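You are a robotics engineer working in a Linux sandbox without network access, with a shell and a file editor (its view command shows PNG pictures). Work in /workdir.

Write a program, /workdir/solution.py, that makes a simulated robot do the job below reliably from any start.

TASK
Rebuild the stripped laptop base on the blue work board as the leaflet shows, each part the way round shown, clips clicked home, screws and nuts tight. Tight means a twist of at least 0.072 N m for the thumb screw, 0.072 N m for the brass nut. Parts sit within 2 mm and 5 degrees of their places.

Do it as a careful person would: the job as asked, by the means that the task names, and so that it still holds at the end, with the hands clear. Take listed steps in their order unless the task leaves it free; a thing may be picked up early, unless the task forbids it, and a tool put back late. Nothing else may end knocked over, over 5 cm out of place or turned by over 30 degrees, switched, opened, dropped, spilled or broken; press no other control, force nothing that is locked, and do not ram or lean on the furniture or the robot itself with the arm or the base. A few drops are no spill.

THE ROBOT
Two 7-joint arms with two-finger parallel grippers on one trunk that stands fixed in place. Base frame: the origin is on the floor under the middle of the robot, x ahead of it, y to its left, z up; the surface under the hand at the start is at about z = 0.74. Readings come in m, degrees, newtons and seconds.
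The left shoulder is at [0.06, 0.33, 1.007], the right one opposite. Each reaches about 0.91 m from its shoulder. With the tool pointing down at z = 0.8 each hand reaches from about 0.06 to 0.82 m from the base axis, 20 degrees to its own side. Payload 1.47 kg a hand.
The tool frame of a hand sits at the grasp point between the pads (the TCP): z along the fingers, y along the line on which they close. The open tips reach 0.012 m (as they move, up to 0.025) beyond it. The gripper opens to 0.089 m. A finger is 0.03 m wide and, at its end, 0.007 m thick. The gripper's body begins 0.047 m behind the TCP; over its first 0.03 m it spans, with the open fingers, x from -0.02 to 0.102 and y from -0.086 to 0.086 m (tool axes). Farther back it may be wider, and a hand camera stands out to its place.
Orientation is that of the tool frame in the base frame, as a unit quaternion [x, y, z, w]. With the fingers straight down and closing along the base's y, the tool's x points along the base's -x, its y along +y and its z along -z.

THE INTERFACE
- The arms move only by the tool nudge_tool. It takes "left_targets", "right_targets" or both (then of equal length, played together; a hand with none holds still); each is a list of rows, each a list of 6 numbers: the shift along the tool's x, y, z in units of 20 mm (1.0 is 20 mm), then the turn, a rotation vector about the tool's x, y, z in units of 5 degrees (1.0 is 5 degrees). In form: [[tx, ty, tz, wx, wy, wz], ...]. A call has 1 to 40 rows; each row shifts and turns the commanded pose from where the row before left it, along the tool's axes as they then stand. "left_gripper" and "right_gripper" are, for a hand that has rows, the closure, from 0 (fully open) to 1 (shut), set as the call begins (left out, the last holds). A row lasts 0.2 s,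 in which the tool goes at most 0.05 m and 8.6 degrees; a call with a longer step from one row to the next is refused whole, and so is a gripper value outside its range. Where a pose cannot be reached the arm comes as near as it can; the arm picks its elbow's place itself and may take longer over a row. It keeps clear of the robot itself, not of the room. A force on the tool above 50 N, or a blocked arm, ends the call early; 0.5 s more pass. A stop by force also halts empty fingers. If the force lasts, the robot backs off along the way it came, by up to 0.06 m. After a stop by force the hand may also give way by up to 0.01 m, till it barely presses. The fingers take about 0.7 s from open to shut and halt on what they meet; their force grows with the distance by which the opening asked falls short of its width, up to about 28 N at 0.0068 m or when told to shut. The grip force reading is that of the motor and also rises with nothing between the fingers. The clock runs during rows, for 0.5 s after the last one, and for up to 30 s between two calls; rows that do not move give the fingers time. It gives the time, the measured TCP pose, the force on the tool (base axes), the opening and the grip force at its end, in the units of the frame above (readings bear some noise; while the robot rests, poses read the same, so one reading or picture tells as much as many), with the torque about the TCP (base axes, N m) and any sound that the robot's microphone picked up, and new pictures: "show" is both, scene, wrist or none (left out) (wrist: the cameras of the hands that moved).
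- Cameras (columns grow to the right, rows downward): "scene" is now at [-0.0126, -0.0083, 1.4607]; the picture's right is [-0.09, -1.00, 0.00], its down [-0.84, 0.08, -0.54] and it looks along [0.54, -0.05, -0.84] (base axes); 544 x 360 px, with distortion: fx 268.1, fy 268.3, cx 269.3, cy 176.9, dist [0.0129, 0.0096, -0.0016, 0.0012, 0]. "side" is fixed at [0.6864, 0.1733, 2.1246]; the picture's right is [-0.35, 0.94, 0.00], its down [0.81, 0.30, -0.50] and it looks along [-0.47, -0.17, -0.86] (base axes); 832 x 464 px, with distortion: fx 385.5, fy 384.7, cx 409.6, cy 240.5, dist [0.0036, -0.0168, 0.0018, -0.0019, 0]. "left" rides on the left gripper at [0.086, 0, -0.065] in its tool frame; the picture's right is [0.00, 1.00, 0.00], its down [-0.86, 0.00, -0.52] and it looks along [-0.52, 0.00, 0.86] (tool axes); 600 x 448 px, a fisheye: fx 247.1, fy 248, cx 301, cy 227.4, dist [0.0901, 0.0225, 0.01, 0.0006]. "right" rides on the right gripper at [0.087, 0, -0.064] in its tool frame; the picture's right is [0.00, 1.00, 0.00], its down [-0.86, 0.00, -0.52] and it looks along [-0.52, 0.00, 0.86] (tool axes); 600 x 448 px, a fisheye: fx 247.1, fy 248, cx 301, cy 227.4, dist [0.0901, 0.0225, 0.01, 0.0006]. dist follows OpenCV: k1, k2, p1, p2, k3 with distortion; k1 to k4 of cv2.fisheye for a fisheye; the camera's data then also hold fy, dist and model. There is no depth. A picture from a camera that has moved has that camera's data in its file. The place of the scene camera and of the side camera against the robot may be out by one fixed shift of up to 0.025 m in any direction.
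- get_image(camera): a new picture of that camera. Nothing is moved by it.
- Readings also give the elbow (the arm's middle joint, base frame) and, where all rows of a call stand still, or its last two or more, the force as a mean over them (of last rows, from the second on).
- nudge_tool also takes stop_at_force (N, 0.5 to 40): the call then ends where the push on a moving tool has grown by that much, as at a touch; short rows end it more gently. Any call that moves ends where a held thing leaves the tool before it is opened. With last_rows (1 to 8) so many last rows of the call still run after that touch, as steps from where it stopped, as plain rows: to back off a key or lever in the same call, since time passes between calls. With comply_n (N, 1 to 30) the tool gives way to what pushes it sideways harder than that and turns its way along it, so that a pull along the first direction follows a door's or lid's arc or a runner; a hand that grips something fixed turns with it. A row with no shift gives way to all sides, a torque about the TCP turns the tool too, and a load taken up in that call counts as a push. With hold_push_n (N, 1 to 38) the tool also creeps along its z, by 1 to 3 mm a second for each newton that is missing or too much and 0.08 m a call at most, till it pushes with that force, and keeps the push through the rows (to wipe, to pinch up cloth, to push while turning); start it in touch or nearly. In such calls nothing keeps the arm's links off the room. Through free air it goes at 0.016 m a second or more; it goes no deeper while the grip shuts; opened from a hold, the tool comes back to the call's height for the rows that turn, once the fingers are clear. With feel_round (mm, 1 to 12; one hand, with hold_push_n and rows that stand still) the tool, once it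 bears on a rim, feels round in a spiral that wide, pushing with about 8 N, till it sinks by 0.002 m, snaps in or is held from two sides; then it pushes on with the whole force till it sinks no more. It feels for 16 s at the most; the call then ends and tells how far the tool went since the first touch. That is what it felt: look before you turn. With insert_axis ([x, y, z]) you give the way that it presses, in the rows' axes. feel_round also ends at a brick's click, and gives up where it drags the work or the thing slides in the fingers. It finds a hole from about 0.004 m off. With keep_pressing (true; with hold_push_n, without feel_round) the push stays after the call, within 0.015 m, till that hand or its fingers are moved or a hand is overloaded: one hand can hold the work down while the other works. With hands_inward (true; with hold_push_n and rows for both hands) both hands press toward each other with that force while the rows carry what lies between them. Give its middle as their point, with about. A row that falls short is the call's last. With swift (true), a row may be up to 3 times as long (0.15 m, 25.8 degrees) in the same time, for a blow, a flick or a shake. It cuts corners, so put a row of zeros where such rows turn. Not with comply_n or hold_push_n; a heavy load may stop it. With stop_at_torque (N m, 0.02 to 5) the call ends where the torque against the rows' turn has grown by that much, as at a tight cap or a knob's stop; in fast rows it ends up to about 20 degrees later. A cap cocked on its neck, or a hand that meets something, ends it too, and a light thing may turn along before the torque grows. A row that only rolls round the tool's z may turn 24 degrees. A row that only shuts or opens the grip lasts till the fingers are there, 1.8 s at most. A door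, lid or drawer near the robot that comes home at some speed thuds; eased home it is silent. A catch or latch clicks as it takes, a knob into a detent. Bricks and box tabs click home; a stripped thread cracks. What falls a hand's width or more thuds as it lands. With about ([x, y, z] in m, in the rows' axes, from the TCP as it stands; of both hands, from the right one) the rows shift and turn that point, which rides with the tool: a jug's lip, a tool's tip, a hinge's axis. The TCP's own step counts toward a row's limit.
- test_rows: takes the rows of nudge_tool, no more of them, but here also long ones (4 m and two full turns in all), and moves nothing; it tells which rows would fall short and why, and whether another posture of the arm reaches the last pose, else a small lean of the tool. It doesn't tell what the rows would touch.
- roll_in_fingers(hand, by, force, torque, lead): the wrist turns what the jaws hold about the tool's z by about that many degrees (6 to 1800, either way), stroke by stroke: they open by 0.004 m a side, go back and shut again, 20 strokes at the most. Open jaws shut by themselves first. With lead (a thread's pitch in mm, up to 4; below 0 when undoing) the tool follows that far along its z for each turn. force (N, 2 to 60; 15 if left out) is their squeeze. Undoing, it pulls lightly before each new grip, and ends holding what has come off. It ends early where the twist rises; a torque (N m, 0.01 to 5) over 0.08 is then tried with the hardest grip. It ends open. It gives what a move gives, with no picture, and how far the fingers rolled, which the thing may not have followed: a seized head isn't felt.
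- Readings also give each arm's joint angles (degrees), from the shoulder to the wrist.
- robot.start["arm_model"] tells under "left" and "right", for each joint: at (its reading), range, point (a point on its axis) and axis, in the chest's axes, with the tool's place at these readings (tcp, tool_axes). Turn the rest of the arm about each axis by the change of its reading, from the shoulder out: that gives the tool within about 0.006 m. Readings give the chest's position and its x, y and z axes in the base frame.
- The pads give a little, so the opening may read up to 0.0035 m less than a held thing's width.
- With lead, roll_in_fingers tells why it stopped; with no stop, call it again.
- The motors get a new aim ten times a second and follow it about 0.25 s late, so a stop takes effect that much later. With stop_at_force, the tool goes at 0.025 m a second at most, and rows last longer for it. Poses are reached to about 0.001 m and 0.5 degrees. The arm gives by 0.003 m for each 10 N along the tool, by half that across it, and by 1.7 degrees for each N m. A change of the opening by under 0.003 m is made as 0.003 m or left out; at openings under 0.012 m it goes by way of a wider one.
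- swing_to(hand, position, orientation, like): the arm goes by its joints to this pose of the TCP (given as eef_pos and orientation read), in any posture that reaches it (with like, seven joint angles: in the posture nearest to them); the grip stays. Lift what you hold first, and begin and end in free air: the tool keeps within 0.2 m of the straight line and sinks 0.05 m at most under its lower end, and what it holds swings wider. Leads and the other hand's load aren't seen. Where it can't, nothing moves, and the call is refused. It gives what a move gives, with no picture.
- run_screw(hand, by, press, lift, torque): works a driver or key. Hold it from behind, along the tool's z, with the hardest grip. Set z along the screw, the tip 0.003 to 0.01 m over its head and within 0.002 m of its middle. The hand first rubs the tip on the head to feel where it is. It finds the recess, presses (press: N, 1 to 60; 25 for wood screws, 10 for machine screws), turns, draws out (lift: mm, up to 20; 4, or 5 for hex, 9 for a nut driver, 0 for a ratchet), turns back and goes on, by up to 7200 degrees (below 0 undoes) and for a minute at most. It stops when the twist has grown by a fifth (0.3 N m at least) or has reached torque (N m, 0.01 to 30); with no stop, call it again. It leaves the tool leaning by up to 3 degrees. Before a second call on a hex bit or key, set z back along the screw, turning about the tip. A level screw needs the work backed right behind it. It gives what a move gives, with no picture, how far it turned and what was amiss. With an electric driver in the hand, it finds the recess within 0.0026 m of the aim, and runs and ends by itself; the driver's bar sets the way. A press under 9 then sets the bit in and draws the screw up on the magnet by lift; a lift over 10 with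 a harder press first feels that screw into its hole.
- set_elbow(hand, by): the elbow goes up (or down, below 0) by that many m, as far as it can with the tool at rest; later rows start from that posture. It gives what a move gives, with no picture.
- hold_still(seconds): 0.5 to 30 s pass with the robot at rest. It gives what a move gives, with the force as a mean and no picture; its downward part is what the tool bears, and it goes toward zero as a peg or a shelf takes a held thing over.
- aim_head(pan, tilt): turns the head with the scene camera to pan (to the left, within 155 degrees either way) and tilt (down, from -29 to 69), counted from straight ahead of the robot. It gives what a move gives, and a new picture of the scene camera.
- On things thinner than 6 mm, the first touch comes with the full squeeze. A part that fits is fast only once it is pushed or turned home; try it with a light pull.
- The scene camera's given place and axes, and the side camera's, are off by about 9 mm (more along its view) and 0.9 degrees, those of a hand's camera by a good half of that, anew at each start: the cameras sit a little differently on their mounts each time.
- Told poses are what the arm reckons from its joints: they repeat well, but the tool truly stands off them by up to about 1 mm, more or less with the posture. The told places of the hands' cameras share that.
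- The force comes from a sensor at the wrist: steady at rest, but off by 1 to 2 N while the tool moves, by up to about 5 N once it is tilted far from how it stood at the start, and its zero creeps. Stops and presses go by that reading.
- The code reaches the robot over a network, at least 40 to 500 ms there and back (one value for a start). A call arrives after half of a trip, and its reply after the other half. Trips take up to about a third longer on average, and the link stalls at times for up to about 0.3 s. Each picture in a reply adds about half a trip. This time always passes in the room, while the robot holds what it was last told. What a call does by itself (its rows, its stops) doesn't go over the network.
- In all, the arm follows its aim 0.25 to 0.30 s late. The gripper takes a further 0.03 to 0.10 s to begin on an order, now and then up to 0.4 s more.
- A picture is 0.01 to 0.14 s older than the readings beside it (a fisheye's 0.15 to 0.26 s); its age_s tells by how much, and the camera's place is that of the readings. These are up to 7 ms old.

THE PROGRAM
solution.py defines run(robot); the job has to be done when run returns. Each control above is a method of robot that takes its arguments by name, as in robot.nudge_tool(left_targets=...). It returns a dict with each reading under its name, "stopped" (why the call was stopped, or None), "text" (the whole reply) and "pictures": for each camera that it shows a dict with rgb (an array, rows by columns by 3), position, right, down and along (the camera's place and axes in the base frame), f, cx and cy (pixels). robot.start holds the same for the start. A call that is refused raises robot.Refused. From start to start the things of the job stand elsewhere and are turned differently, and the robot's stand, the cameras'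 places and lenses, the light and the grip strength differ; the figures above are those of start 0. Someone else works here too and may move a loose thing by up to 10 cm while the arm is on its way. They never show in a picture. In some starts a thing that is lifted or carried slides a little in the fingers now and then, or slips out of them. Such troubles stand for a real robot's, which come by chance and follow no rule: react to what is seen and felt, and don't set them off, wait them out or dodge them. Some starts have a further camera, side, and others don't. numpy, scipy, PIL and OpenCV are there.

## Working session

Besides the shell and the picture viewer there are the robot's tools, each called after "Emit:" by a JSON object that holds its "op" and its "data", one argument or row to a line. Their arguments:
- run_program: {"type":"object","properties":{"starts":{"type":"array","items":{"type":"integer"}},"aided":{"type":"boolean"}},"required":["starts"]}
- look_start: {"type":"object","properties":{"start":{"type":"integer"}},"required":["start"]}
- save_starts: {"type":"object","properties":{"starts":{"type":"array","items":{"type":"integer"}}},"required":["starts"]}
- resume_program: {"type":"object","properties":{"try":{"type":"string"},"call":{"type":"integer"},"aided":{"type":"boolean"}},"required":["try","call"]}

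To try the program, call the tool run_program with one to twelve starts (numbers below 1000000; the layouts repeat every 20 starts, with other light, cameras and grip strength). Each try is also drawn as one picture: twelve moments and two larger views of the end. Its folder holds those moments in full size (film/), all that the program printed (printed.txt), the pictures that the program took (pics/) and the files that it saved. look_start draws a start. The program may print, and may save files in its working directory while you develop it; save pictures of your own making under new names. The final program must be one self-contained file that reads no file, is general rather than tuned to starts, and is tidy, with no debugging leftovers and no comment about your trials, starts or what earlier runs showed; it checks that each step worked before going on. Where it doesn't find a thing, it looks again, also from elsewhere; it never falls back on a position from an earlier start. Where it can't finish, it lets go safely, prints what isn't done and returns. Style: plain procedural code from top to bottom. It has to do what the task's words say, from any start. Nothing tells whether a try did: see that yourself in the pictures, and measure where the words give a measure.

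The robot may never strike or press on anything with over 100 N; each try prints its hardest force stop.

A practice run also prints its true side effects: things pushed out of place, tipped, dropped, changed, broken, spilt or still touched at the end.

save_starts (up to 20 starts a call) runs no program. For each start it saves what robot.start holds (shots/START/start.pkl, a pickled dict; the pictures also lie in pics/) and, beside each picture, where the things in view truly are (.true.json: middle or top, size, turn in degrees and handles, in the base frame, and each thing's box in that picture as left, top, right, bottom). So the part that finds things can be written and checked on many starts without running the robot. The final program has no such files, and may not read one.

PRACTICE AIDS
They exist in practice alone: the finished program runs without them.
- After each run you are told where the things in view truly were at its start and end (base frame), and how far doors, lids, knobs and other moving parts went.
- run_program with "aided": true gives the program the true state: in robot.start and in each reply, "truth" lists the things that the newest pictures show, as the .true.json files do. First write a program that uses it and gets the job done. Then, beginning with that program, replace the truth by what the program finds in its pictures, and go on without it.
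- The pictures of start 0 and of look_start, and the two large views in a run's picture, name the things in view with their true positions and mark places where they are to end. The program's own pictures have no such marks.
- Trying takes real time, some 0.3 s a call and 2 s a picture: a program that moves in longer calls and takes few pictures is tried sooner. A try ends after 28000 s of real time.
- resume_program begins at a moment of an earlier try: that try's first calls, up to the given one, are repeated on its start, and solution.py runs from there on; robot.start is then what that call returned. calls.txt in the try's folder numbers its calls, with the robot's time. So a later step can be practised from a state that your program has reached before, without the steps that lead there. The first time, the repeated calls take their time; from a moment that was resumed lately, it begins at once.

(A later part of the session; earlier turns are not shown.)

View /tmp/a.png

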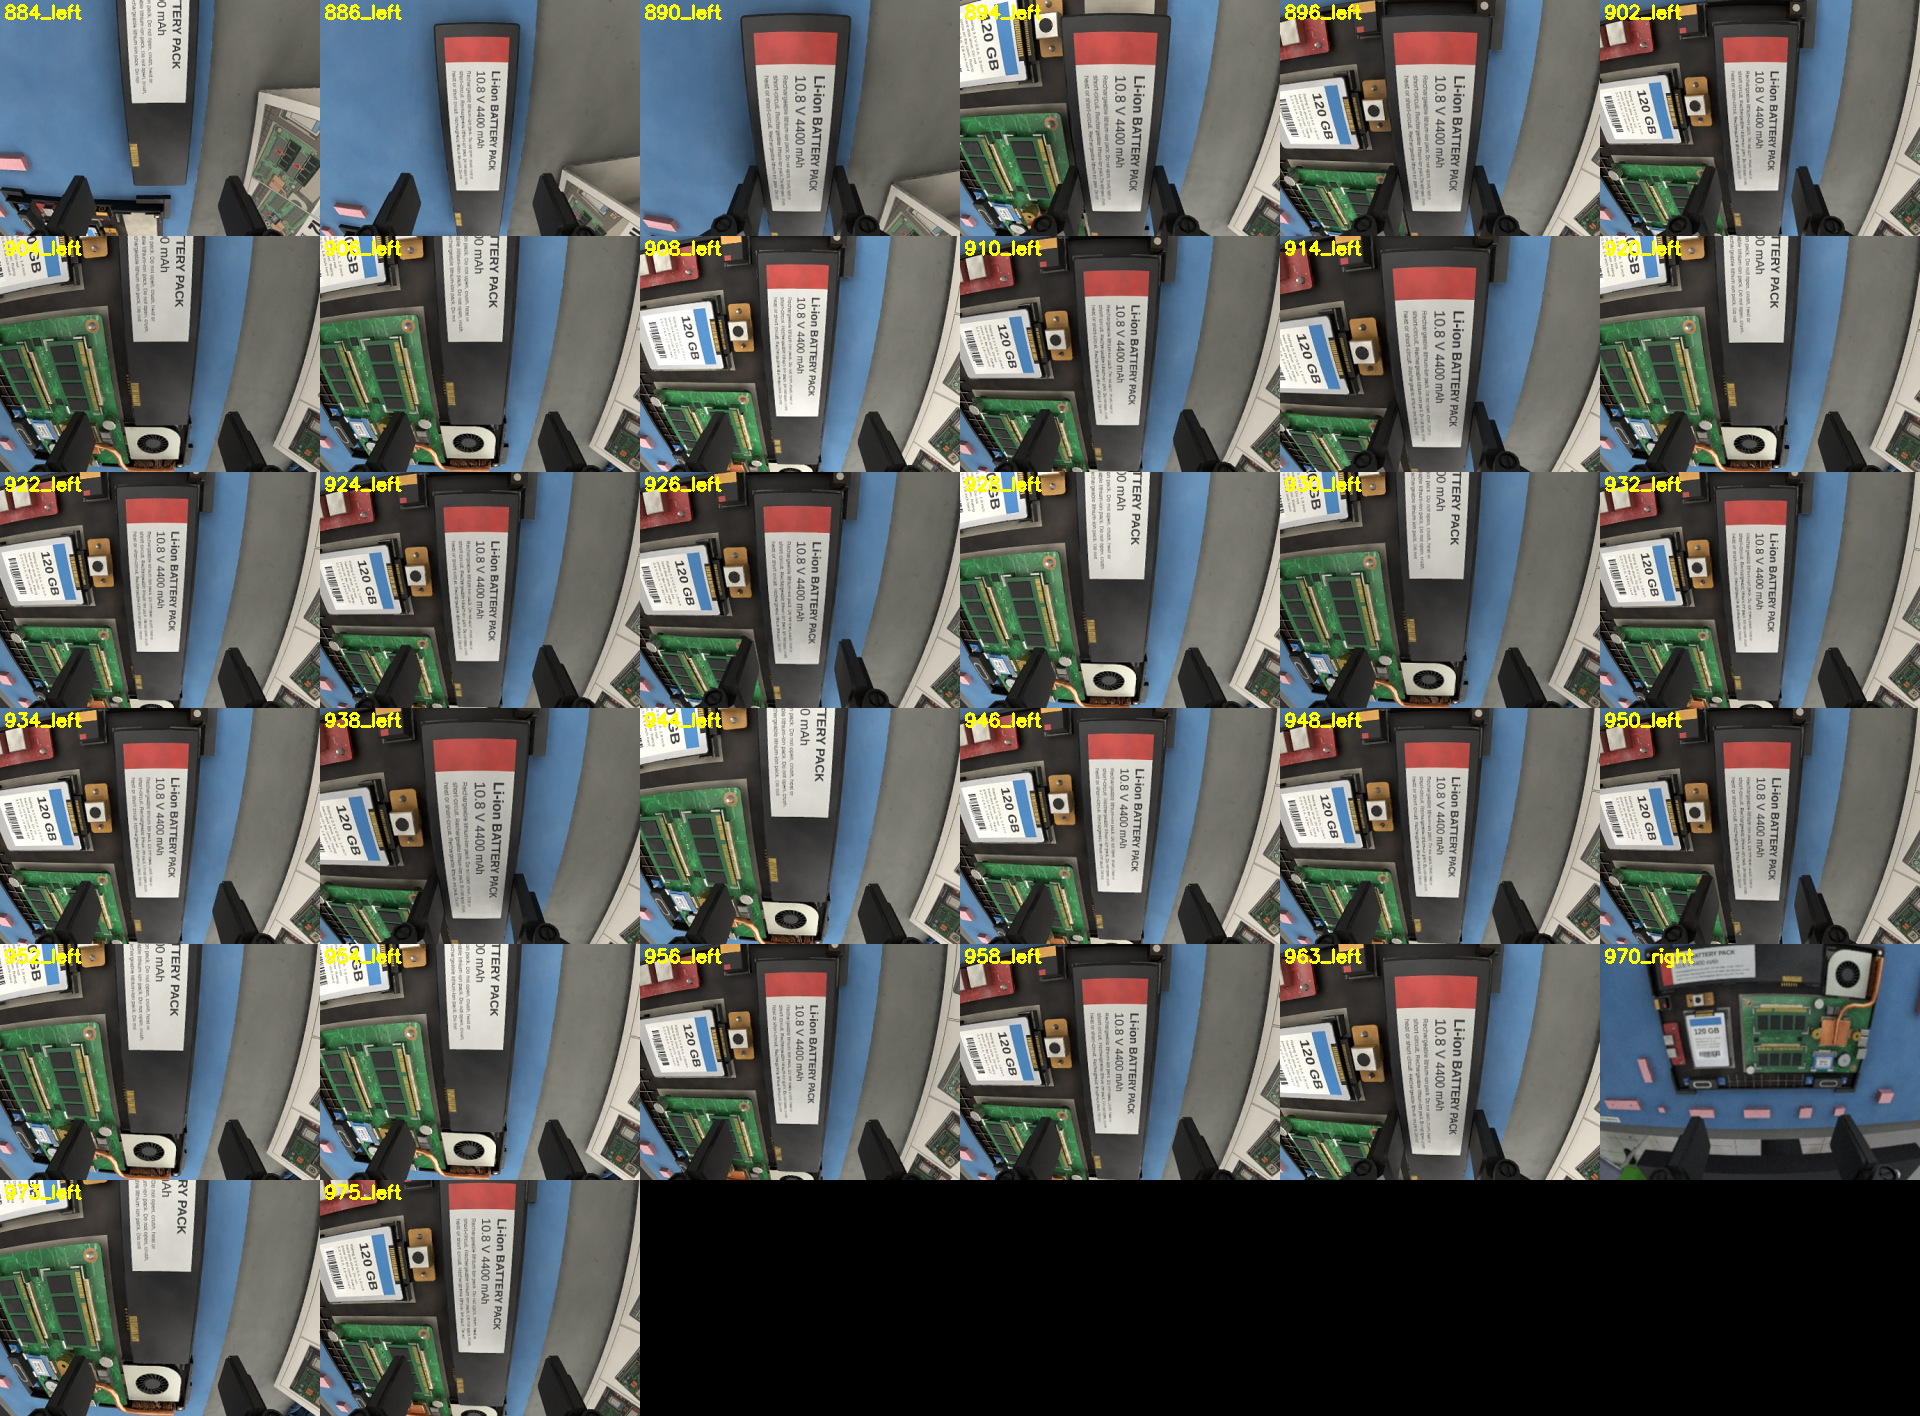

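View /tmp/b.png

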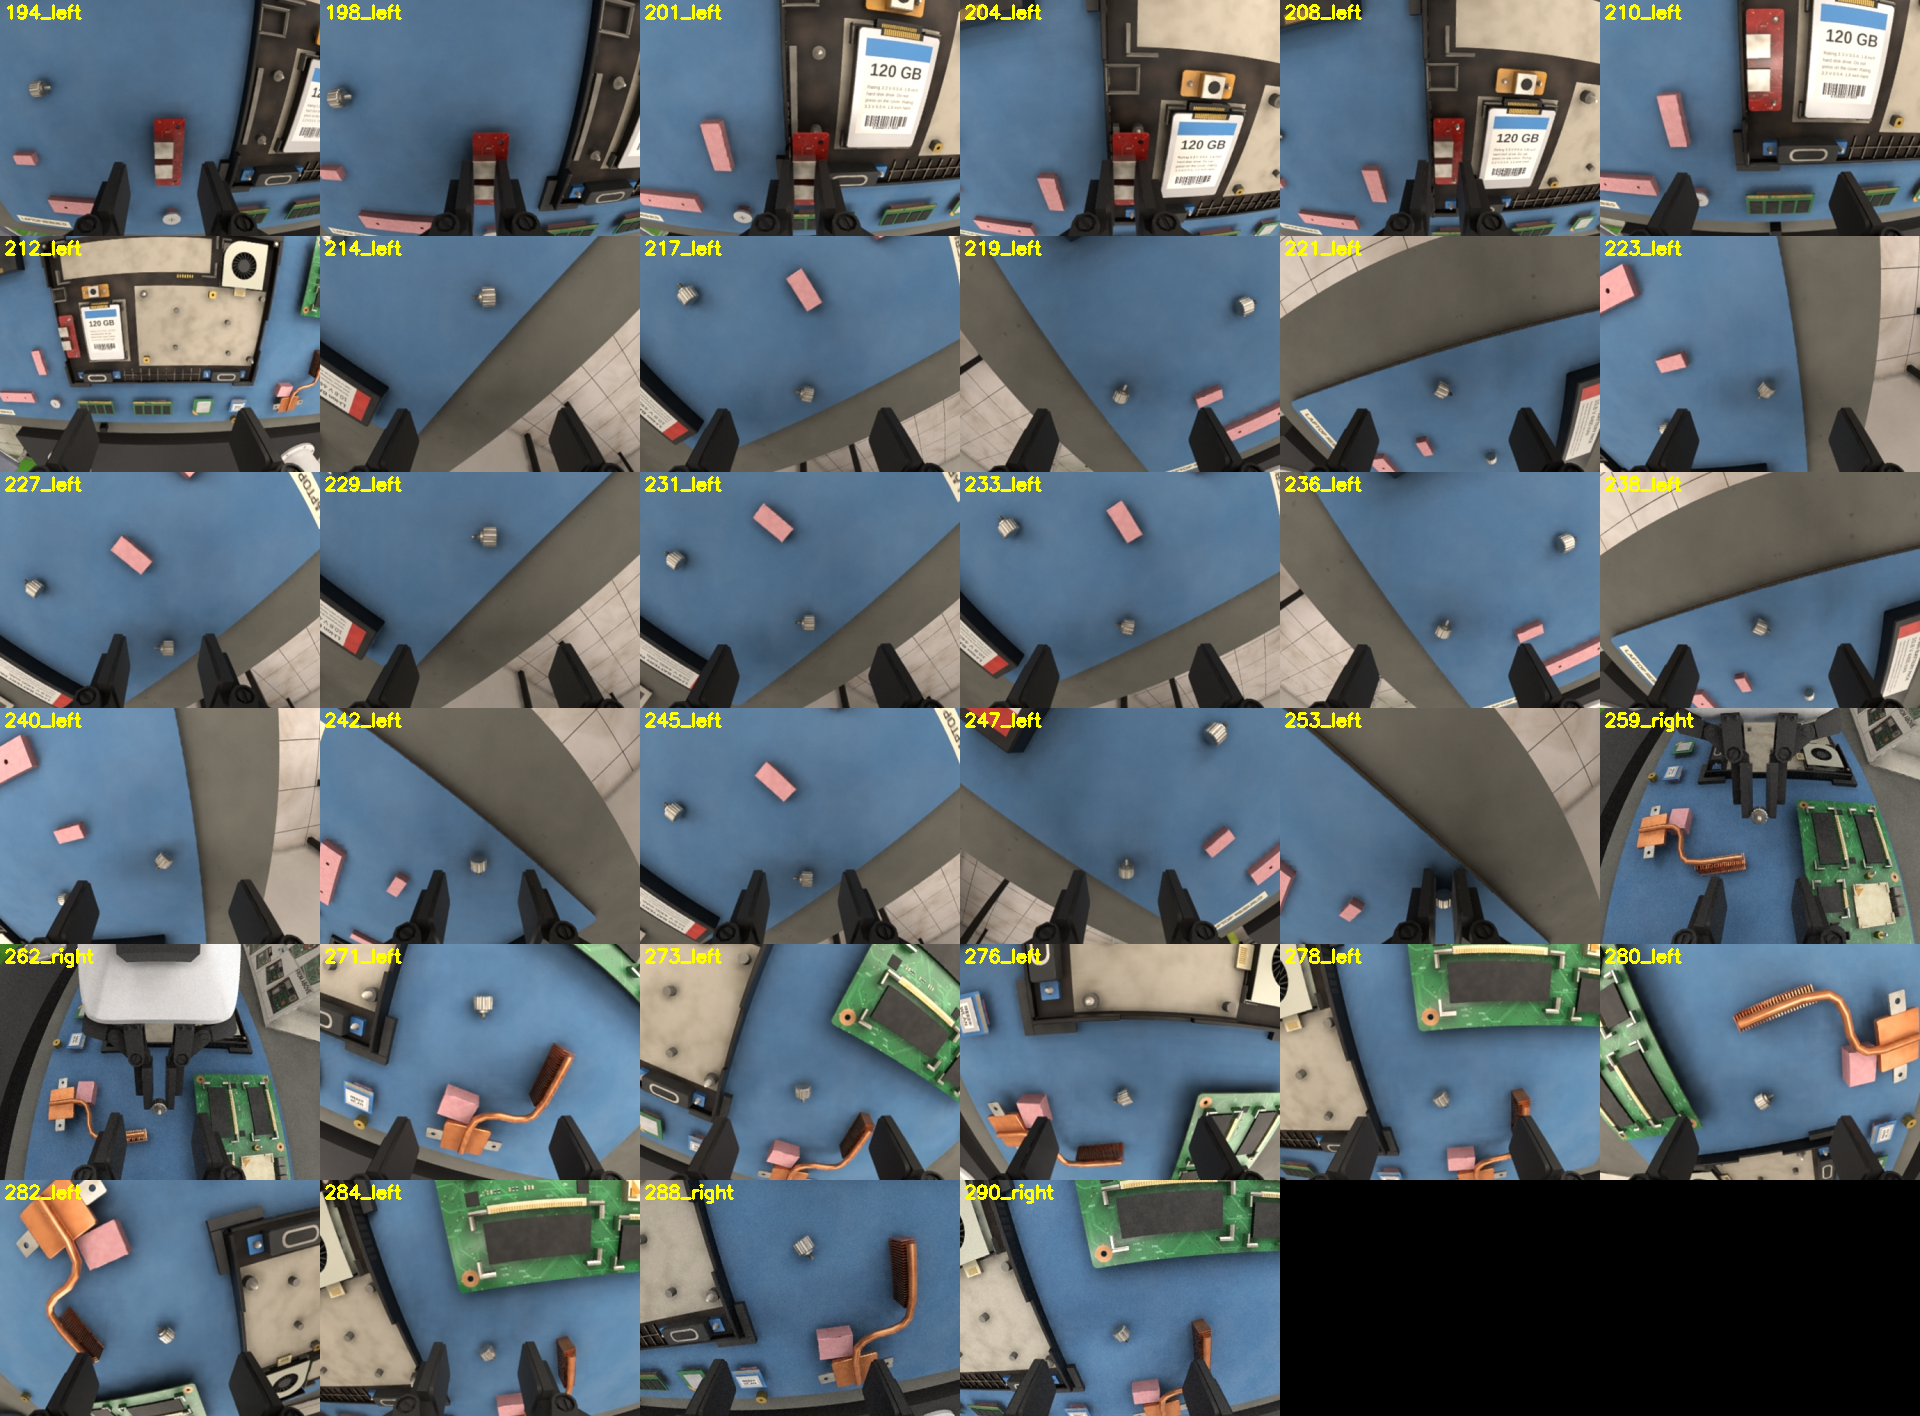

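```bash
cd /workdir/dev && sed -n 1,135p p9_handle.py | grep -v "^\s*note(" | grep -v "^$"
```

```text
# ---------------------------------------------------------------- taking things
def look_at(hand, thing):
    return account_for([look(hand)], thing)[0]
def above(hand, thing, tool, back=70):
    """A pose with the camera close over a thing, or less far back, and the wrist turned as nearly as can be like the given tool's."""
    height = max(corners_of(SHAPES[thing["name"]], thing["pose"])[:, 2].max(), level_of_board() + 15) + 42
    over = shift(*centre_of(thing)[:2], height) @ turn("z", yaw_of(tool @ DOWN)) @ DOWN
    poses = {angle: over @ turn("z", angle) @ shift(-back, 0, 0) for angle in range(-120, 121, 30)}
    def cost(angle):
        pose = poses[angle]
        return math.dist(pose[:3, 3], within_reach(hand, pose)[:3, 3]) + abs(angle) / 3 + 5 * max(abs(wrist_angle(hand, pose) - 180) - 168, 0)
    return clear_of_things(within_reach(hand, poses[min(poses, key=cost)]), FULL_GAP, 10)
def look_round(hand, thing):
    """Pictures of a small thing from all sides."""
    views, wrists = [], (35, 130, 230, 325)
    for wrist in wrists if present_wrist_angle(hand) < 180 else wrists[::-1]:
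        pose = upright(hand, middle_of(thing["name"], thing["pose"]) + [0, 0, 48], wrist)
        travel(hand, clear_of_things(within_reach(hand, pose), FULL_GAP, 12), height=62)
        views.append(look_at(hand, thing))
    return views
def credible(sighting, allowance):
    """Whether a close look shows a thing well enough; among the many shapes inside the base that takes more."""
    x, y, _ = carry(inverse(world["base"]["pose"]), middle_of(sighting["name"], sighting["pose"]))
    return sighting["rating"] + allowance > (1.6 if abs(x) < 105 and abs(y) < 150 else 0.6)
def size_up(thing, hand, tool):
    """Takes first pictures of a thing: one from above, and more if it has fallen or is in doubt. Returns them, or None if it isn't there."""
    views = []
    park(other_hand(hand))
    for back in (70, 5) if thing["fallen"] else (70,):
        travel(hand, above(hand, thing, tool, back), FULL_GAP)
        views.append(look_at(hand, thing))
    sighting = examine(thing, views)
    if thing["name"] in ("jack", "nut", "speaker") and credible(sighting, 0) and (sighting["rating"] < 3.5 or tilt_of(sighting["pose"]) > 30):
        thing.update(sighting)
        views += look_round(hand, thing)
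        sighting = examine(thing, views)
    if not credible(sighting, 0.8 * (len(views) > 2)):
        return None
    thing.update(sighting)
    return views
def stand_over(thing, seat, hand, views):
    """Brings a hand right over a thing, with a look at each stop. Returns the plan, or None if the thing isn't there any more."""
    name = thing["name"]
    for moves in range(4):
        plan = plan_grasp(thing, seat, [hand])
        if plan is None:
            return None
        ready = clear_of_things(plan["tool"] @ shift(0, 0, -22), plan["gap"] + 25, 4)
        if moves and close(ready, tool_pose(hand), 8, 12):
            break
        travel(hand, ready, min(plan["gap"] + 25, FULL_GAP), height=62)
        if not close(ready, tool_pose(hand), 6, 4):
            world["unreached"].append((hand, plan["tool"]))
        if moves < 3:
            views.append(look_at(hand, thing))
            sighting = examine(thing, views)
            if not credible(sighting, 0.8) or agreement_with(name, sighting["pose"], views[-1]) < 0.25 and not thing.get("doubted"):
                return None
            thing.update(sighting)
    move({hand: [ready @ shift(0, 0, 3)]}, {hand: plan["gap"]}, stride=4, rest=1)
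    return plan
def approach(thing, seat):
    """Looks closely at a thing till the better hand stands right over it, ready to take it. Returns the plan, or None."""
    hand = min(HANDS, key=lambda hand: strain(hand, upright(hand, centre_of(thing), 180)))
    plan = plan_grasp(thing, seat, HANDS)
    for doubted in (False, True):
        hand, tool = (plan["hand"], plan["tool"]) if plan else (hand, upright(hand, centre_of(thing), 180))
        views = size_up(thing, hand, tool)
        if views is None:
            return None
        plan = plan_grasp(thing, seat, HANDS)
        mine = plan if plan is None or plan["hand"] == hand else plan_grasp(thing, seat, [hand])
        if plan and (doubted or mine["cost"] < plan["cost"] + 10):
            thing["doubted"] = doubted
            if ready := stand_over(thing, seat, hand, views):
                return ready
        thing["fallen"] = True
    return None
def holds(plan):
    return max(plan["width"] - 3, 0.8) < gap_of(plan["hand"]) < plan["width"] + 2 and plan["hand"] not in world["slipped"]
def seen_in_hand(thing, grip, view):
    """The pose in the tool's frame at which a view shows a held thing, and how well it agrees."""
    view = {**view, "blockers": view["blockers"][:1]}
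    pose, agreement = fit(SHAPES[thing["name"]], view["tool"] @ grip, [view], [2, 0.5, 1.5, 1, 3, 1], (6, 3, 2, 1.5), view["tool"])
    return inverse(view["tool"]) @ pose, agreement
def surface_of(thing, grip, view):
    """Points on a held thing, in its own frame, and the tones that a view shows there."""
    pose = view["tool"] @ grip
    rows, columns, _, distances = covered(SHAPES[thing["name"]], pose, view, 2, view["blockers"][:1])
    points = carry(view["pose"], world["rays"][view["camera"]][rows, columns] * distances[:, None])
    return carry(inverse(pose), points), view["tones"][rows, columns]
def unlikeness(surface, grip, view):
    """How little a view shows a held thing's surface where a grip puts it: from 0, just alike, to 1, unrelated."""
    points = carry(view["tool"] @ grip, surface[0])
    seen = in_sight(view, points)
    if seen.sum() < 0.3 * len(seen) + 5:
        return 1.0
    now, before = sample(view["tones"], project(view, points[seen])[None])[0], surface[1][seen]
    return 1 - float(unit((now - now.mean(0)).ravel()) @ unit((before - before.mean(0)).ravel()))
def lower_round(thing, plan):
    """Lowers the open fingers round a thing. Tells whether they got there.
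    Beside a thing that is thin or low they feel for the ground, and beside the heat sink's pipe for its plate."""
    beyond = 4 if thing["name"] == "heat sink" else 2.5 * plan["grounded"]
    short = advance(plan["hand"], plan["tool"] @ shift(0, 0, beyond), 4, 4) - beyond
    arrived = short < max(beyond - 0.5, 2)
```

```bash
cd /workdir/dev && sed -n 135,378p p9_handle.py | grep -v "^\s*note(" | grep -v "^$"; sed -n 830,912p ../runs/042_start325/calls.txt | awk '{printf "%s %s %s; ", $1,$2,substr($4,1,3)}'
```

```text
    arrived = short < max(beyond - 0.5, 2)
    if arrived and beyond and short > 0.7 - beyond:
        plan["tool"] = plan["tool"] @ shift(0, 0, -short)
    return arrived
def shut(thing, plan):
    """Shuts the fingers on a thing; on the ground they press down meanwhile, so that they don't ride up over its edge."""
    hand, start, presses = plan["hand"], aim_of(plan["hand"]), plan["grounded"] and thing["name"] in LIGHTLY_HELD
    world["slipped"].discard(hand)
    if presses:
        move({hand: [pushed(hand, start, 1.5)]})
    for squeeze in (2, 8) if thing["name"] in LIGHTLY_HELD else (8,):
        set_gap(hand, max(plan["width"] - squeeze, 0))
    if presses:
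        move({hand: [start]})
def take(thing, plan):
    """Takes hold of a thing, and notes how it sits in the hand. Tells whether it holds."""
    hand = plan["hand"]
    if lower_round(thing, plan):
        shut(thing, plan)
        error = inverse(tool_pose(hand)) @ plan["tool"]
        if holds(plan):
            view = look(hand)
            plan["grip"] = shift(error[0, 3], 0, error[2, 3]) @ turn("y", rotation_of(error)[1]) @ inverse(plan["held"])
            plan["seen"] = seen_in_hand(thing, plan["grip"], view)[0]
            plan["surface"] = surface_of(thing, plan["seen"], view)
            thing.update(pose=plan["pose"], guessed=False, fumbles=0)
            world["snapped"] = False
            return True
        set_gap(hand, plan["gap"])
    world["failed"].append((plan["tool"], plan["gap"]))
    thing.update(misses=thing["misses"] + (0.3 if thing["rating"] > 3 else 1), fumbles=thing["fumbles"] + 1, fallen=True)
    world["upset"] = True
    withdraw(hand, 30)
    return False
def drag(thing, hand):
    """Drags a thing that the fingers can't get round a little way, under their tips."""
    tool, way = plan_drag(thing, hand)
    travel(hand, clear_of_things(tool @ shift(0, 0, -8), 0, 2), 0, height=62)
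    if move({hand: [tool @ shift(0, 0, 6)]}, stride=2, stop_at_force=3)["stopped"]:
        start = pushed(hand, aim_of(hand), 1.5)
        move({hand: [start]})
        move({hand: [shift(*way) @ start]}, stride=2, hold_push_n=5, stop_at_force=14)
        thing["pose"] = shift(*(aim_of(hand) - start)[:3, 3] / 2) @ thing["pose"]
    thing.update(fumbles=0, fallen=True)
    world["failed"] = [(tool, 0)]
    withdraw(hand, 30)
def still_held(thing, plan):
    """Notes where a held thing now is, or where it was lost. Tells whether it is still in the hand."""
    thing["pose"] = tool_pose(plan["hand"]) @ plan["grip"]
    if not holds(plan):
        thing["lost"] = world["upset"] = True
    return holds(plan)
def bring(thing, plan, pose):
    """Carries a held thing to a pose of the tool or just above it, or lets it go if it is fast. Tells whether it is still held."""
    hand, start = plan["hand"], aim_of(plan["hand"])
    heaviest = min(reading(hand, "force")[2], 0) - (8 if thing["name"] == "battery" else 3.5)
    stopped = move({hand: [start @ shift(0, 0, -12)]}, stride=4, stop_at_force=12)["stopped"]
    if holds(plan) and (stopped or reading(hand, "force")[2] < heaviest):
        move({hand: [start]}, stride=3)
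        thing.update(misses=thing["misses"] + 1, fast=True)
        release(plan)
        return False
    if still_held(thing, plan):
        travel(hand, pose, load=(thing, plan))
    return still_held(thing, plan)
def release(plan):
    set_gap(plan["hand"], min(plan["width"] + 4.5, FULL_GAP))
    withdraw(plan["hand"], 24, 2)
def lay_down(thing, plan, seat):
    """Lays a held thing on a free part of the board. A flat one that is held on edge is leaned, so that it topples face up."""
    name, hand = thing["name"], plan["hand"]
    place = free_place(thing, hand, seat)
    lying = laid_flat(name, upright(hand, place, 100 if present_wrist_angle(hand) < 180 else 260) @ plan["grip"])
    if abs(lying[2, 2]) < 0.5 and np.ptp(corners_of(SHAPES[name])[:, 2]) <= OFFERED + 3:
        lying = spin(20 * np.cross(lying[:3, 2], [0, 0, 1])) @ lying
    lying = shift(*(place - middle_of(name, lying))[:2], place[2] - corners_of(SHAPES[name], lying)[:, 2].min()) @ lying
    pose = lying @ inverse(plan["grip"])
    if bring(thing, plan, shift(0, 0, 14) @ pose):
        height = corners_of(SHAPES[name], thing["pose"])[:, 2].min() - place[2]
        move({hand: [shift(0, 0, -height - 0.5) @ aim_of(hand)]}, stride=3, stop_at_force=4)
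        if still_held(thing, plan):
            thing["fallen"] = True
            release(plan)
def hand_over(thing, plan, seat):
    """Turns a held thing's top toward the other hand, which takes it from there. Returns that hand's plan, or None."""
    name, giver, taker = thing["name"], plan["hand"], other_hand(plan["hand"])
    inverted = plan["grip"][2, 2] > 0.5
    beside = min((on_board(-30, y, 72) for y in (235, -235)), key=lambda point: abs(point[1]))
    place, yaw, lean, across = ([430, 0, level_of_board() + 190], 90, 90, [1, 0, 0]) if inverted else (beside, -90, -35, [0, 0, -1])
    offering = shift(*place) @ turn("z", yaw * side_of(giver)) @ DOWN @ turn("y", lean)
    if not bring(thing, plan, within_reach(giver, offering @ turn("y", -lean))):
        return None
    travel(giver, offering, load=(thing, plan))
    if not (still_held(thing, plan) and close(tool_pose(giver), offering, 40, 6)):
        lay_down(thing, plan, seat)
        return None
    held = frame([0, 0, 0], [0, 0, -1], plan["grip"][:3, :3].T @ across)
    corners = corners_of(SHAPES[name], inverse(held))
    top = corners[corners[:, 2] < corners[:, 2].min() + TAKEN]
    width, views, (x, y, _) = np.ptp(top[:, 1]), [], (top.min(0) + top.max(0)) / 2
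    if np.ptp(corners[:, 2]) < OFFERED:
        x = 2 * x - (inverse(held) @ plan["held"])[0, 3]
    held = held @ shift(x, y, top[:, 2].min() + TAKEN - tip_length(width - 1))
    posture = [15, 14, 0, 140, 98, 85, -154] if inverted else [40, 35, -25, 105, 85, 60, -130]
    swing(taker, thing["pose"] @ held @ shift(-45, 0, -90), posture)
    for x, z in ((-45, -30), (0, -22)):
        travel(taker, thing["pose"] @ held @ shift(x, 0, z), min(width + 33, FULL_GAP))
        views.append(look(taker))
        thing["pose"], agreement = fit(SHAPES[name], thing["pose"], views, [3, 3, 3, 1, 1, 0.01], (9, 5, 3, 1.5), thing["pose"],
                                       [(fingers(gap_of(giver), 0.6), tool_pose(giver))])
    direct = name in THREADED and best_turn(name, taker, seat, held, 315)[0] < 25
    taking = {"hand": taker, "pose": thing["pose"], "held": held, "tool": thing["pose"] @ held, "width": width, "gap": width + 8,
              "grounded": False, "purpose": "put" if direct else "move"}
    move({taker: [taking["tool"] @ shift(0, 0, -15)]}, {taker: taking["gap"]}, stride=4, rest=1)
    if agreement > 0.25 and holds(plan) and not (name == "screw" and shows_other_end(thing["pose"], views)) and take(thing, taking):
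        set_gap(giver, min(plan["width"] + 10, FULL_GAP))
        aside = shift(*-10 * thing["pose"][:3, 2]) @ aim_of(giver)
        move({giver: [aside, aside @ shift(0, 0, -50)]}, stride=15)
        park(giver)
        unwind(taker)
        thing["upended"] = False
        return taking
    park(taker)
    lay_down(thing, plan, seat)
    return None
# ---------------------------------------------------------------- fitting parts
PATIENCE = 1000  # seconds for one part
def refit_host(step, views, extra=()):
    """Fits the base or the mainboard to views from near a seat, and lets all that is fitted follow."""
    host = host_of(step)
    blockers = [(SHAPES[t["name"]], t["pose"]) for t in built() if t is not host and t is not world["base"]]
    pose, agreement = fit(SHAPES[host["name"]], host["pose"], views, [2, 2, 0.6, 0.15, 0.15, 0.6], (6, 3, 2, 1.5), blockers=blockers + list(extra))
    if agreement > 0.3:
        change = pose @ inverse(host["pose"])
        for thing in built():
            thing["pose"] = change @ thing["pose"]
def follow_slip(thing, plan, view, afresh):
    """Corrects the grip for any slide since the thing was taken; afresh, it goes by this view alone."""
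    unmoved = unlikeness(plan["surface"], plan["seen"], view)
    if unmoved > 0.08:
        slides = [seen_in_hand(thing, shift(x, 0, z) @ plan["seen"], view)[0] for x, z in ((0, 0), (0, 3), (0, 6), (0, 9), (5, 0), (-5, 0))]
        seen = min(slides, key=lambda slide: unlikeness(plan["surface"], slide, view))
        if unlikeness(plan["surface"], seen, view) < 0.6 * unmoved:
            plan.update(grip=seen @ inverse(plan["seen"]) @ plan["grip"], seen=seen)
    if afresh:
        seen, agreement = seen_in_hand(thing, plan["seen"], view)
        if agreement > 0.3:
            plan["grip"] = seen
def start_thread(hand):
    """Turns a screw or nut that stands on its thread by most of a turn. Tells whether it then holds against a light pull."""
    start = aim_of(hand)
    down = pushed(hand, start, 2.5)
    play({hand: [start] + [down @ turn("z", angle) for angle in np.arange(0, present_wrist_angle(hand) - 40, 15)]}, stop_at_torque=0.15)
    end = shift(*(start - down)[:3, 3]) @ aim_of(hand)
    move({hand: [end @ shift(0, 0, -2.5)]}, stride=2.5, rest=2)
    pull = -reading(hand, "force")[2]
    move({hand: [end]})
    return pull > 1.2
def put(thing, step, plan):
    """Brings a held part on to its seat and lets it go there. Tells whether it did."""
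    name, hand = thing["name"], plan["hand"]
    entry, force, landing = ENTRIES[name]
    wrist = 315 if name in THREADED else present_wrist_angle(hand)
    turned = turn("z", best_turn(name, hand, seat_of(step), inverse(plan["grip"]), wrist)[1])
    def goal(height):
        return shift(0, 0, height) @ seat_of(step) @ turned @ inverse(plan["grip"])
    def offset():
        return inverse(seat_of(step) @ turned) @ tool_pose(hand) @ plan["grip"]
    for attempt in range(2):
        if not bring(thing, plan, within_reach(hand, goal(entry + 9) @ shift(-50, 0, 0))):
            return False
        views = [look(hand)]
        move({hand: skimming(goal(entry + 7), thing, plan) + [goal(entry + 7)]}, stride=25, rest=2)
        if not still_held(thing, plan):
            return False
        views.append(look(hand))
        follow_slip(thing, plan, views[-1], attempt > 0 or name == "mainboard")
        for view in views:
            view["blockers"].append((SHAPES[name], view["tool"] @ plan["grip"]))
        refit_host(step, views)
        move({hand: [goal(entry + 3), goal(-4)]}, stride=1.5, stop_at_force=force)
        if (offset()[2, 3] > landing or attempt and name in THREADED) and holds(plan) and name not in LIGHTLY_HELD:
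            stay(hand, 3, hold_push_n=force + 1, feel_round=2.5)
            stay(hand, 3, hold_push_n=1)
        landed = offset()[2, 3] <= landing or world["snapped"]
        thing["fast"] = name in THREADED and landed and holds(plan) and start_thread(hand)
        if not holds(plan) or landed and (name not in THREADED or thing["fast"]):
            release(plan)
            thing["pose"] = seat_of(step) @ turned
            return True
    thing["upended"] = name == "nut" and landed
    lay_down(thing, plan, seat_of(step))
    return False
830 1806.9 nud; 831 1811.6 nud; 832 1811.6 get; 833 1814.0 nud; 834 1814.0 get; 835 1816.8 nud; 836 1822.1 nud; 837 1823.3 nud; 838 1825.0 nud; 839 1826.9 nud; 840 1827.0 get; 841 1828.7 nud; 842 1828.8 get; 843 1830.6 nud; 844 1830.7 get; 845 1832.6 nud; 846 1832.7 get; 847 1837.2 nud; 848 1837.3 get; 849 1839.3 nud; 850 1840.9 nud; 851 1841.9 nud; 852 1842.0 get; 853 1843.5 nud; 854 1845.1 nud; 855 1846.1 nud; 856 1847.8 nud; 857 1849.9 nud; 858 1850.0 get; 859 1851.9 nud; 860 1852.0 get; 861 1856.8 nud; 862 1856.9 get; 863 1858.9 nud; 864 1859.0 get; 865 1860.8 nud; 866 1860.8 get; 867 1862.6 nud; 868 1862.7 get; 869 1864.6 nud; 870 1864.7 get; 871 1869.2 nud; 872 1869.3 get; 873 1871.3 nud; 874 1872.9 nud; 875 1873.9 nud; 876 1873.9 get; 877 1875.2 nud; 878 1876.6 nud; 879 1878.6 nud; 880 1880.2 nud; 881 1882.2 nud; 882 1882.3 get; 883 1884.2 nud; 884 1884.3 get; 885 1889.0 nud; 886 1889.0 get; 887 1891.0 nud; 888 1891.0 get; 889 1892.7 nud; 890 1892.8 get; 891 1894.6 nud; 892 1894.7 get; 893 1896.6 nud; 894 1896.7 get; 895 1901.0 nud; 896 1901.0 get; 897 1903.0 nud; 898 1904.5 nud; 899 1905.5 nud; 900 1905.6 get; 901 1907.6 nud; 902 1909.0 nud; 903 1910.8 nud; 904 1912.5 nud; 905 1915.6 nud; 906 1919.6 nud; 907 1919.7 get; 908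 1923.7 nud; 909 1927.5 nud; 910 1927.5 get; 911 1929.5 nud; 912 1929.5 get; 
```

```bash
cd /workdir/dev && cat drift.py | head -32; cat st315.py; grep -v "^\s*note(" p5_look.py | grep -v "^$" | sed -n '/^def rated/,$p'
```

```text
import sys,json,glob,os
import core; from core import *
core.note=lambda *a:None
import data
def view_of(f):
    j=json.load(open(f)); j['rgb']=cv2.imread(f[:-5]+'.png')[...,::-1]
    v=make_view('cam',j) if False else None
    cam=f.split('_')[-1][:-5]
    view={k:j[k] for k in ("f","fy","cx","cy","dist","model")}
    view.update(camera=cam,pose=shift(*1000*np.array(j['position'])),blockers=[],picture=j['rgb'].astype(np.float32))
    view['pose'][:3,:3]=np.array([j['right'],j['down'],j['along']]).T
    view['tones']=tones_of(view['picture'])
    if cam not in world['rays']: world['rays'][cam]=lines_of_sight(view)
    return view
def overviews(d):
    out=[]
    for f in sorted(glob.glob(d+'/pics/*.json')):
        if '.true' in f or '/000_' in f: continue
        j=json.load(open(f))
        if 0.98<j['position'][2]<0.996 and j['along'][0]<-0.45 and abs(j['along'][1])<0.08: out.append(f)
    return out
if __name__=='__main__':
  for r in sys.argv[1:]:
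    d='/workdir/runs/'+r; s=int(r.split('start')[1]); world.update(rays={})
    base=data.true_base(s)
    rows={i:[] for i in range(8)}; names=[]; good={}
    for f in overviews(d):
        v=view_of(f); names.append(os.path.basename(f)[:5])
        cam=v['camera']
        if cam not in good:
            good[cam]=max((fit(SHAPES['base'],shift(x,y,0)@base,[v],[9,9,9,1.5,1.5,2],(8,4,2,1.5)) for x in (-7,0,7) for y in (-7,0,7)),key=lambda f:f[1])[0]
        b=fit(SHAPES['base'],good[cam],[v],[3,3,1,.3,.3,1],(4,2,1.5))[0]
import pickle,json,glob,os
import core; from core import *
core.note=lambda *a:None
import data
start=pickle.load(open('/workdir/shots/315/start.pkl','rb'))
data.begin(start)
told={}
for h in HANDS:
    v=make_view(h,start['pictures'][h]); told[h]=world['mounts'][h].copy()
def view(n,h,gap):
    f=f'/workdir/runs/028_start315/pics/{n:03d}_{h}'
    j=json.load(open(f+'.json')); j['rgb']=cv2.imread(f+'.png')[...,::-1]
    P=shift(*1000*np.array(j['position'])); P[:3,:3]=np.array([j['right'],j['down'],j['along']]).T
    T=P@inverse(told[h])
    world['readings'].update({f'{h}_eef_pos':T[:3,3]/1000,f'{h}_orientation':Rotation.from_matrix(T[:3,:3]).as_quat(),f'{h}_finger_gap':gap/1000})
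    return make_view(h,j)
base=data.true_base(315)
for h,ns in (('left',(5,8,10,13,15)),('right',(21,23,25,28,30))):
    views=[view(n,h,g) for n,g in zip(ns,(88.8,88.8,0,0,0))]
    world['board']={'name':'board','pose':base}; world['base']={'name':'base','pose':base,'fitted':True,'fallen':False}; world['things']=[world['base']]
    b=fit(SHAPES['base'],base,views[:2],[9,9,9,.1,.1,2],(12,6,3,2))[0]
    m,b,a=solve_mount(views,b); rise=751-b[2,3]
    world['mounts'][h]=shift(0,0,-rise)@m; print(h,m[:3,3].round(1),b[:3,3].round(1),round(yaw_of(b),2),round(a,2))
b=shift(0,0,rise)@b
world['base']['pose']=b; world['board']['pose']=b.copy()
for st in STEPS[:9]:
    world['things'].append({'name':st[0],'pose':seat_of(st),'fitted':True,'fallen':False,'misses':0,'fumbles':0,'rating':5,'agreement':.7,'step':st})
state={k:world[k] for k in ('mounts','base','things','board')}
state.update(aims={},failed=[],unreached=[],doubts=[],upset=False,snapped=False,dev={'calls':400,'pics':0},arm_model=start['arm_model'])
pickle.dump(state,open('/workdir/runs/028_start315/state_8.pkl','wb'))
def rated(name, pose, views, spreads, reaches):
    """Fits a thing to the views and rates the result."""
    pose, agreement = fit(shape_of(name, pose), pose, views, spreads, reaches, blockers=board_before(name, pose))
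    rating = suitability(name, pose, views) + 4 * agreement
    if name in SMALL:
        rating -= 0.2 * np.clip(unrest(name, pose) - 1, 0, 6)
    if name in FALLEN_LIES and pose[2, 2] < -0.5:
        rating -= 0.4
    if name == "screw":
        rating += 2.5 * max(ribbing(pose, view) for view in views) - 1
    return {"name": name, "pose": pose, "rating": rating, "agreement": agreement, "fallen": False}
def sighting_of(name, pose, views):
    """Finds how high a thing lies on the first view's line of sight, and fits it from there."""
    eye = views[0]["pose"][:3, 3] - middle_of(name, pose)
    reach = max(3.5, 2.5 * views[0]["f"] / np.linalg.norm(eye))
    spreads = [3, 3, 3, 6, 6, 6] if len(views) > 1 else [3, 3, 1, 3, 3, 6]
    if name in SMALL:
        drop = level_of_board() - corners_of(SHAPES[name], pose)[:, 2].min()
        rises = {round(rise) for rise in (drop, drop - 8, -clearances(name, pose, -2)[1].min(), 0)}
        lifts = [shift(*eye * rise / eye[2]) @ pose for rise in rises]
        pose = max(lifts, key=lambda lifted: suitability(name, lifted, views) - 0.2 * min(unrest(name, lifted), 7))
        spreads[2] /= 3
    elif len(views) > 1:
        lifts = [shift(*eye * rise / eye[2]) @ pose for rise in (0, -8, -4, 4, 8, 14)]
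        pose = max(lifts, key=lambda lifted: suitability(name, lifted, views[1:]))
    return rated(name, pose, views, spreads, (reach, reach, 2.5, 1.5))
def find(name, views, centre, extent, level, count=4, variety=2):
    """Sightings of a thing, the best first."""
    poses = candidates(name, views, centre, extent, level, count, variety)
    return sorted((sighting_of(name, pose, best_views(name, pose, views, 3)) for pose in poses), key=rating_of, reverse=True)
def rating_of(sighting):
    return sighting["rating"]
def agreement_with(name, pose, view):
    return fit(shape_of(name, pose), pose, [view], [0.3] * 6, (1.5,), blockers=board_before(name, pose))[1]
def laid_flat(name, pose):
    """The pose, turned about the thing's middle till the thing lies level."""
    up = pose[2, :3] * ([1, 1, 0] if name in ROUND and abs(pose[2, 2]) < 0.7 else np.abs(pose[2, :3]) == np.abs(pose[2, :3]).max())
    axis, middle = np.cross(pose[:3, :3] @ unit(up), [0, 0, 1]), middle_of(name, pose)
    return shift(*middle) @ spin(unit(axis) * math.degrees(math.asin(np.linalg.norm(axis)))) @ shift(*-middle) @ pose
def examine(thing, views):
    """The best sighting of a thing at about its last known place, with all the poses that look alike tried out.
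    The view that is most nearly from above shows best which way a screw points."""
    name, known = thing["name"], thing["pose"]
    judges = [max(views, key=lambda view: unit(view["pose"][:3, 3] - known[:3, 3])[2])] if name == "screw" else views
    extent, count = ((22, 22), 3) if thing["fallen"] else ((14, 14), 2)
    poses = [known] + candidates(name, views[:1], middle_of(name, known)[:2], extent, corners_of(SHAPES[name], known)[:, 2].min(), count)
    sightings = [sighting_of(name, pose, judges) for pose in poses]
    if thing["fallen"]:
        sightings += [rated(name, pose, judges, [3, 3, 3, 7, 7, 7], (6, 6, 2.5, 1.5)) for pose in tumbled(thing, views, 14)]
    best = max(sightings, key=rating_of)
    centre = shift(*SHAPES[name][0]["middle"])
    start = (laid_flat(name, best["pose"]) if name == "speaker" else best["pose"]) @ centre
    start = shift(*start[:3, 3]) if name in ROUND else start
    others = [sighting_of(name, start @ change @ inverse(centre), judges) for change in LOOKALIKES.get(name, [turn("z", 180)])]
    best = max([best] + others, key=rating_of)
    if len(judges) < len(views):
        best = sighting_of(name, best["pose"], views)
    level = rated(name, laid_flat(name, best["pose"]), views, [2, 2, 2 if len(views) > 1 else 0.5, 0.1, 0.1, 4], (3, 2, 1.5))
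    if level["rating"] > best["rating"] - (1.5 if name == "cell" and unrest(name, level["pose"]) < 1 else 0.3):
        best = level
    if name in ROUND:
        pose = best["pose"] @ UPENDED[name] if best["pose"][2, 2] < -0.7 else best["pose"]
        if reversed_in(name, pose, views) or name == "nut" and pose[2, 2] > 0.7 and (thing.get("upended") or shows_collar(pose, views)):
            pose = pose @ UPENDED[name]
        best["pose"] = frame(pose[:3, 3], pose[:3, 2], known[:3, 0] + 0.01 * known[:3, 1])
    return best
```

```bash
cd /workdir/dev && sed -n '84,214p' p8_about.py | grep -v "^\s*note(" | grep -v "^$"; sed -n '/^def outline/,/^def edge_strengths/p' core.py; sed -n '/^def look(/,/^$/p' core.py
```

```text
# ---------------------------------------------------------------- learning where everything is
def find_base(views):
    sightings = [s for view in views for s in find("base", [view], (500, 0), (250, 400), 745, 3)]
    return max((s for s in sightings if s["rating"] > 1.5), key=rating_of, default=None)
def locate_base():
    """Finds the base in the first pictures, or else from higher up and farther back. Tells whether it did."""
    pictures = world["robot"].start["pictures"]
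    base = find_base([make_view(hand, pictures[hand]) for hand in HANDS])
    for x, y in ((400, 150), (330, 200), (470, 130)):
        if base is None:
            move({hand: [shift(x, y * side_of(hand), 1040) @ DOWN] for hand in HANDS}, rest=2)
            base = find_base([look(hand) for hand in HANDS])
    if base is not None:
        base.update(pose=laid_flat("base", base["pose"]), fitted=True)
        world.update(base=base, things=[base], board={"name": "board", "pose": base["pose"]})
    return base is not None
def survey_middle(hand):
    views = []
    for x, y in ((-150, 70 * side_of(hand)), (-20, 0)):
        travel(hand, overlooking(hand, on_board(x, y, 0), 145), FULL_GAP)
        views.append(look(hand))
    return views
def survey_ends():
    """Pictures of both ends of the board, taken with both hands at once."""
    views = []
    for x, y in ((-160, 400), (-160, 240), (-50, 240), (50, 240), (50, 400), (-50, 400)):
        move({hand: [overlooking(hand, on_board(x, y * side_of(hand), 0), 145)] for hand in HANDS}, dict.fromkeys(HANDS, FULL_GAP), rest=1)
        views += [look(hand) for hand in HANDS]
    return views
def calibrate(hand):
    """Looks at the bare base from many sides and touches its floor, to learn how the hand's camera sits.
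    Returns two wide views of the base's surroundings, or None if the pictures don't agree."""
    views = survey_middle(hand)
    sightings = find("base", views[-1:], on_board(0, 0, 0)[:2], (30, 30), level_of_board(), 1) or [world["base"]]
    base = fit(SHAPES["base"], laid_flat("base", sightings[0]["pose"]), views, [9, 9, 9, 0.1, 0.1, 2], (12, 6, 3, 2))[0]
    for wrist in (140, 55, -30):
        move({hand: [upright(hand, carry(base, [-20, -55, 60]), 180 - side_of(hand) * wrist)]}, {hand: 0}, rest=2)
        views.append(look(hand))
    mount, base, agreement = solve_mount(views, base)
    if agreement < 0.3:
        return None
    pose = tool_pose(hand)
    pose[:2, 3] = carry(base, [-20, -55, 0])[:2]
    advance(hand, pose @ shift(0, 0, 60), 4)
    rise = tool_pose(hand)[2, 3] - tip_length(0) + 0.3 - carry(base, [-20, -55, 0])[2]
    world["mounts"][hand] = shift(0, 0, -rise) @ mount
    world["base"]["pose"] = world["board"]["pose"] = shift(0, 0, rise) @ base
    travel(hand, parking_pose(hand, 180 - 140 * side_of(hand)), rest=0)
    return [remounted(view, world["mounts"][hand]) for view in views[:2]]
def doubt(name, pose):
    """How much speaks against a sighting: it is off the table or of a known thing, or a small thing would lie in another."""
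    middle = middle_of(name, pose)
    x, y, _ = carry(inverse(world["board"]["pose"]), middle)
    if not (-238 < x < 170 and abs(y) < 550):
        return 10
    if any(thing["name"] == name and math.dist(middle_of(name, thing["pose"]), middle) < 10 for thing in world["things"]):
        return 10
    points = middle + [(3, 0, 0), (-3, 0, 0), (0, 3, 0), (0, -3, 0)]
    loose = [thing for thing in world["things"] if thing["name"] not in (name, "support") and not thing.get("fitted")]
    return 1.5 * (name in SMALL and np.any(heights_under(points, loose) > max(middle[2], level_of_board() + 1)))
def search(name, views, count, centre, extent, heights):
    """The likeliest things of a kind within an extent of a centre, at about one of these heights over the board."""
    sightings = [s for height in heights for s in find(name, views, centre[:2], extent, level_of_board() + height, 2 + 3 * count)]
    for sighting in sightings:
        sighting.update(rating=sighting["rating"] - doubt(name, sighting["pose"]), misses=0, fumbles=0)
    found = []
    for _ in range(count):
        best = max(sightings, key=rating_of, default=None)
        if best and best["rating"] > (0.5 if name in GRIPS else 1.5):
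            found.append(best)
            for view in views:
                explain([best], view, 300)
            sightings = [s for s in sightings if s is not best and (
                math.dist(middle_of(name, s["pose"]), middle_of(name, best["pose"])) > 3 * SHAPES[name][0]["radius"]
                or suitability(name, s["pose"], best_views(name, s["pose"], views, 3)) > 0.3)]
    return found
def pad_under(thing):
    """The pad that a part lies on at first, and that stays behind as an obstacle."""
    corners = 0.7 * SHAPES[thing["name"]][0]["corners"]
    low, high = corners.min(0), corners.max(0)
    return {"name": "support", "pose": thing["pose"].copy(), "solids": [box(low[0], high[0], low[1], high[1], -20, -0.5, "pink")]}
def take_stock():
    """Finds the base, calibrates both hand cameras on it, and finds the parts. Tells whether it could."""
    if not locate_base():
        return False
    for hand in HANDS:
        pose = parking_pose(hand, 180 - 140 * side_of(hand), 200)
        if not swing(hand, pose):
            move({hand: [pose]})
    views = []
    for hand in HANDS:
        wide = calibrate(hand) or calibrate(hand)
        if wide is None:
            return False
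        views += wide
    views += survey_ends()
    for view in views:
        view.pop("usual", None)
    world["board"]["pose"] = fit(SHAPES["board"], world["board"]["pose"], views, [2, 2, 0.01, 0.01, 0.01, 0.5], (5, 3, 2, 1.5))[0]
    for view in views:
        explain([world["base"]], view, 3000)
    for name in ("mainboard", "battery", "drive", "fan", "heat sink", "foam", "memory", "port card", "switch card",
                 "processor", "radio card", "cell", "speaker", "nut", "jack", "sticker", "screw", "pad"):
        count = max(1, sum(step[0] == name for step in STEPS))
        found = search(name, views, count, on_board(-45, 0, 0), (190, 510), [RESTS.get(name, 0)])
        world["things"] += found + [pad_under(thing) for thing in found if name in RESTS]
    return True
def outline(solids, pose, view, blockers=(), most=450):
    """Points on the edges that the view shows, with each edge's direction and the colours to both sides."""
    eye = carry(inverse(pose), view["pose"][:3, 3])
    start, end, first, second, sharp = (np.array(column) for column in zip(*[e for s in solids for e in s["edges"]]))
    faces_first, faces_second = np.sum((eye - start) * first, 1) > 0, np.sum((eye - start) * second, 1) > 0
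    shown = (faces_first != faces_second) | (faces_first & sharp)
    start, end = start[shown], end[shown]
    lengths = np.linalg.norm(end - start, axis=1)
    pixel = np.linalg.norm(start.mean(0) - eye) / view["f"]
    steps = np.arange(0.3 * pixel, lengths.sum(), max(1.2 * pixel, lengths.sum() / (2 * most)))
    index = np.searchsorted(np.cumsum(lengths), steps)
    along = unit(end - start)[index]
    points = end[index] - along * (np.cumsum(lengths)[index] - steps)[:, None]
    distances = np.linalg.norm(points - eye, axis=1)
    aside = unit(np.cross(along, points - eye)) * (distances / view["f"])[:, None]
    colours, shares = cast(solids, eye, np.r_[points - 1.2 * aside, points + 1.2 * aside, points - 0.2 * aside, points + 0.2 * aside])
    colours, shares = colours.reshape(4, -1), shares.reshape(4, -1)
    keep = (shares[2:].min(0) > 1 - 1.5 / distances) & (colours[0] != colours[1]) & np.all(colours[:2] == colours[2:], 0)
    keep &= in_sight(view, carry(pose, points), blockers)
    return points[keep], along[keep], aside[keep], colours[0, keep], colours[1, keep]


def edge_strengths(solids, pose, view, reach, blockers=()):
def look(camera):
    return make_view(camera, ask("get_image", camera=camera)["pictures"][camera])
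```

Emit:
{"op": "save_starts", "data": {
  "starts": [324,325]
}}

```text
shots/324: start.pkl, pics/000_scene.true.json, pics/000_right.true.json, pics/000_left.true.json, pics/000_side.true.json
shots/325: start.pkl, pics/000_scene.true.json, pics/000_right.true.json, pics/000_left.true.json, pics/000_side.true.json
```

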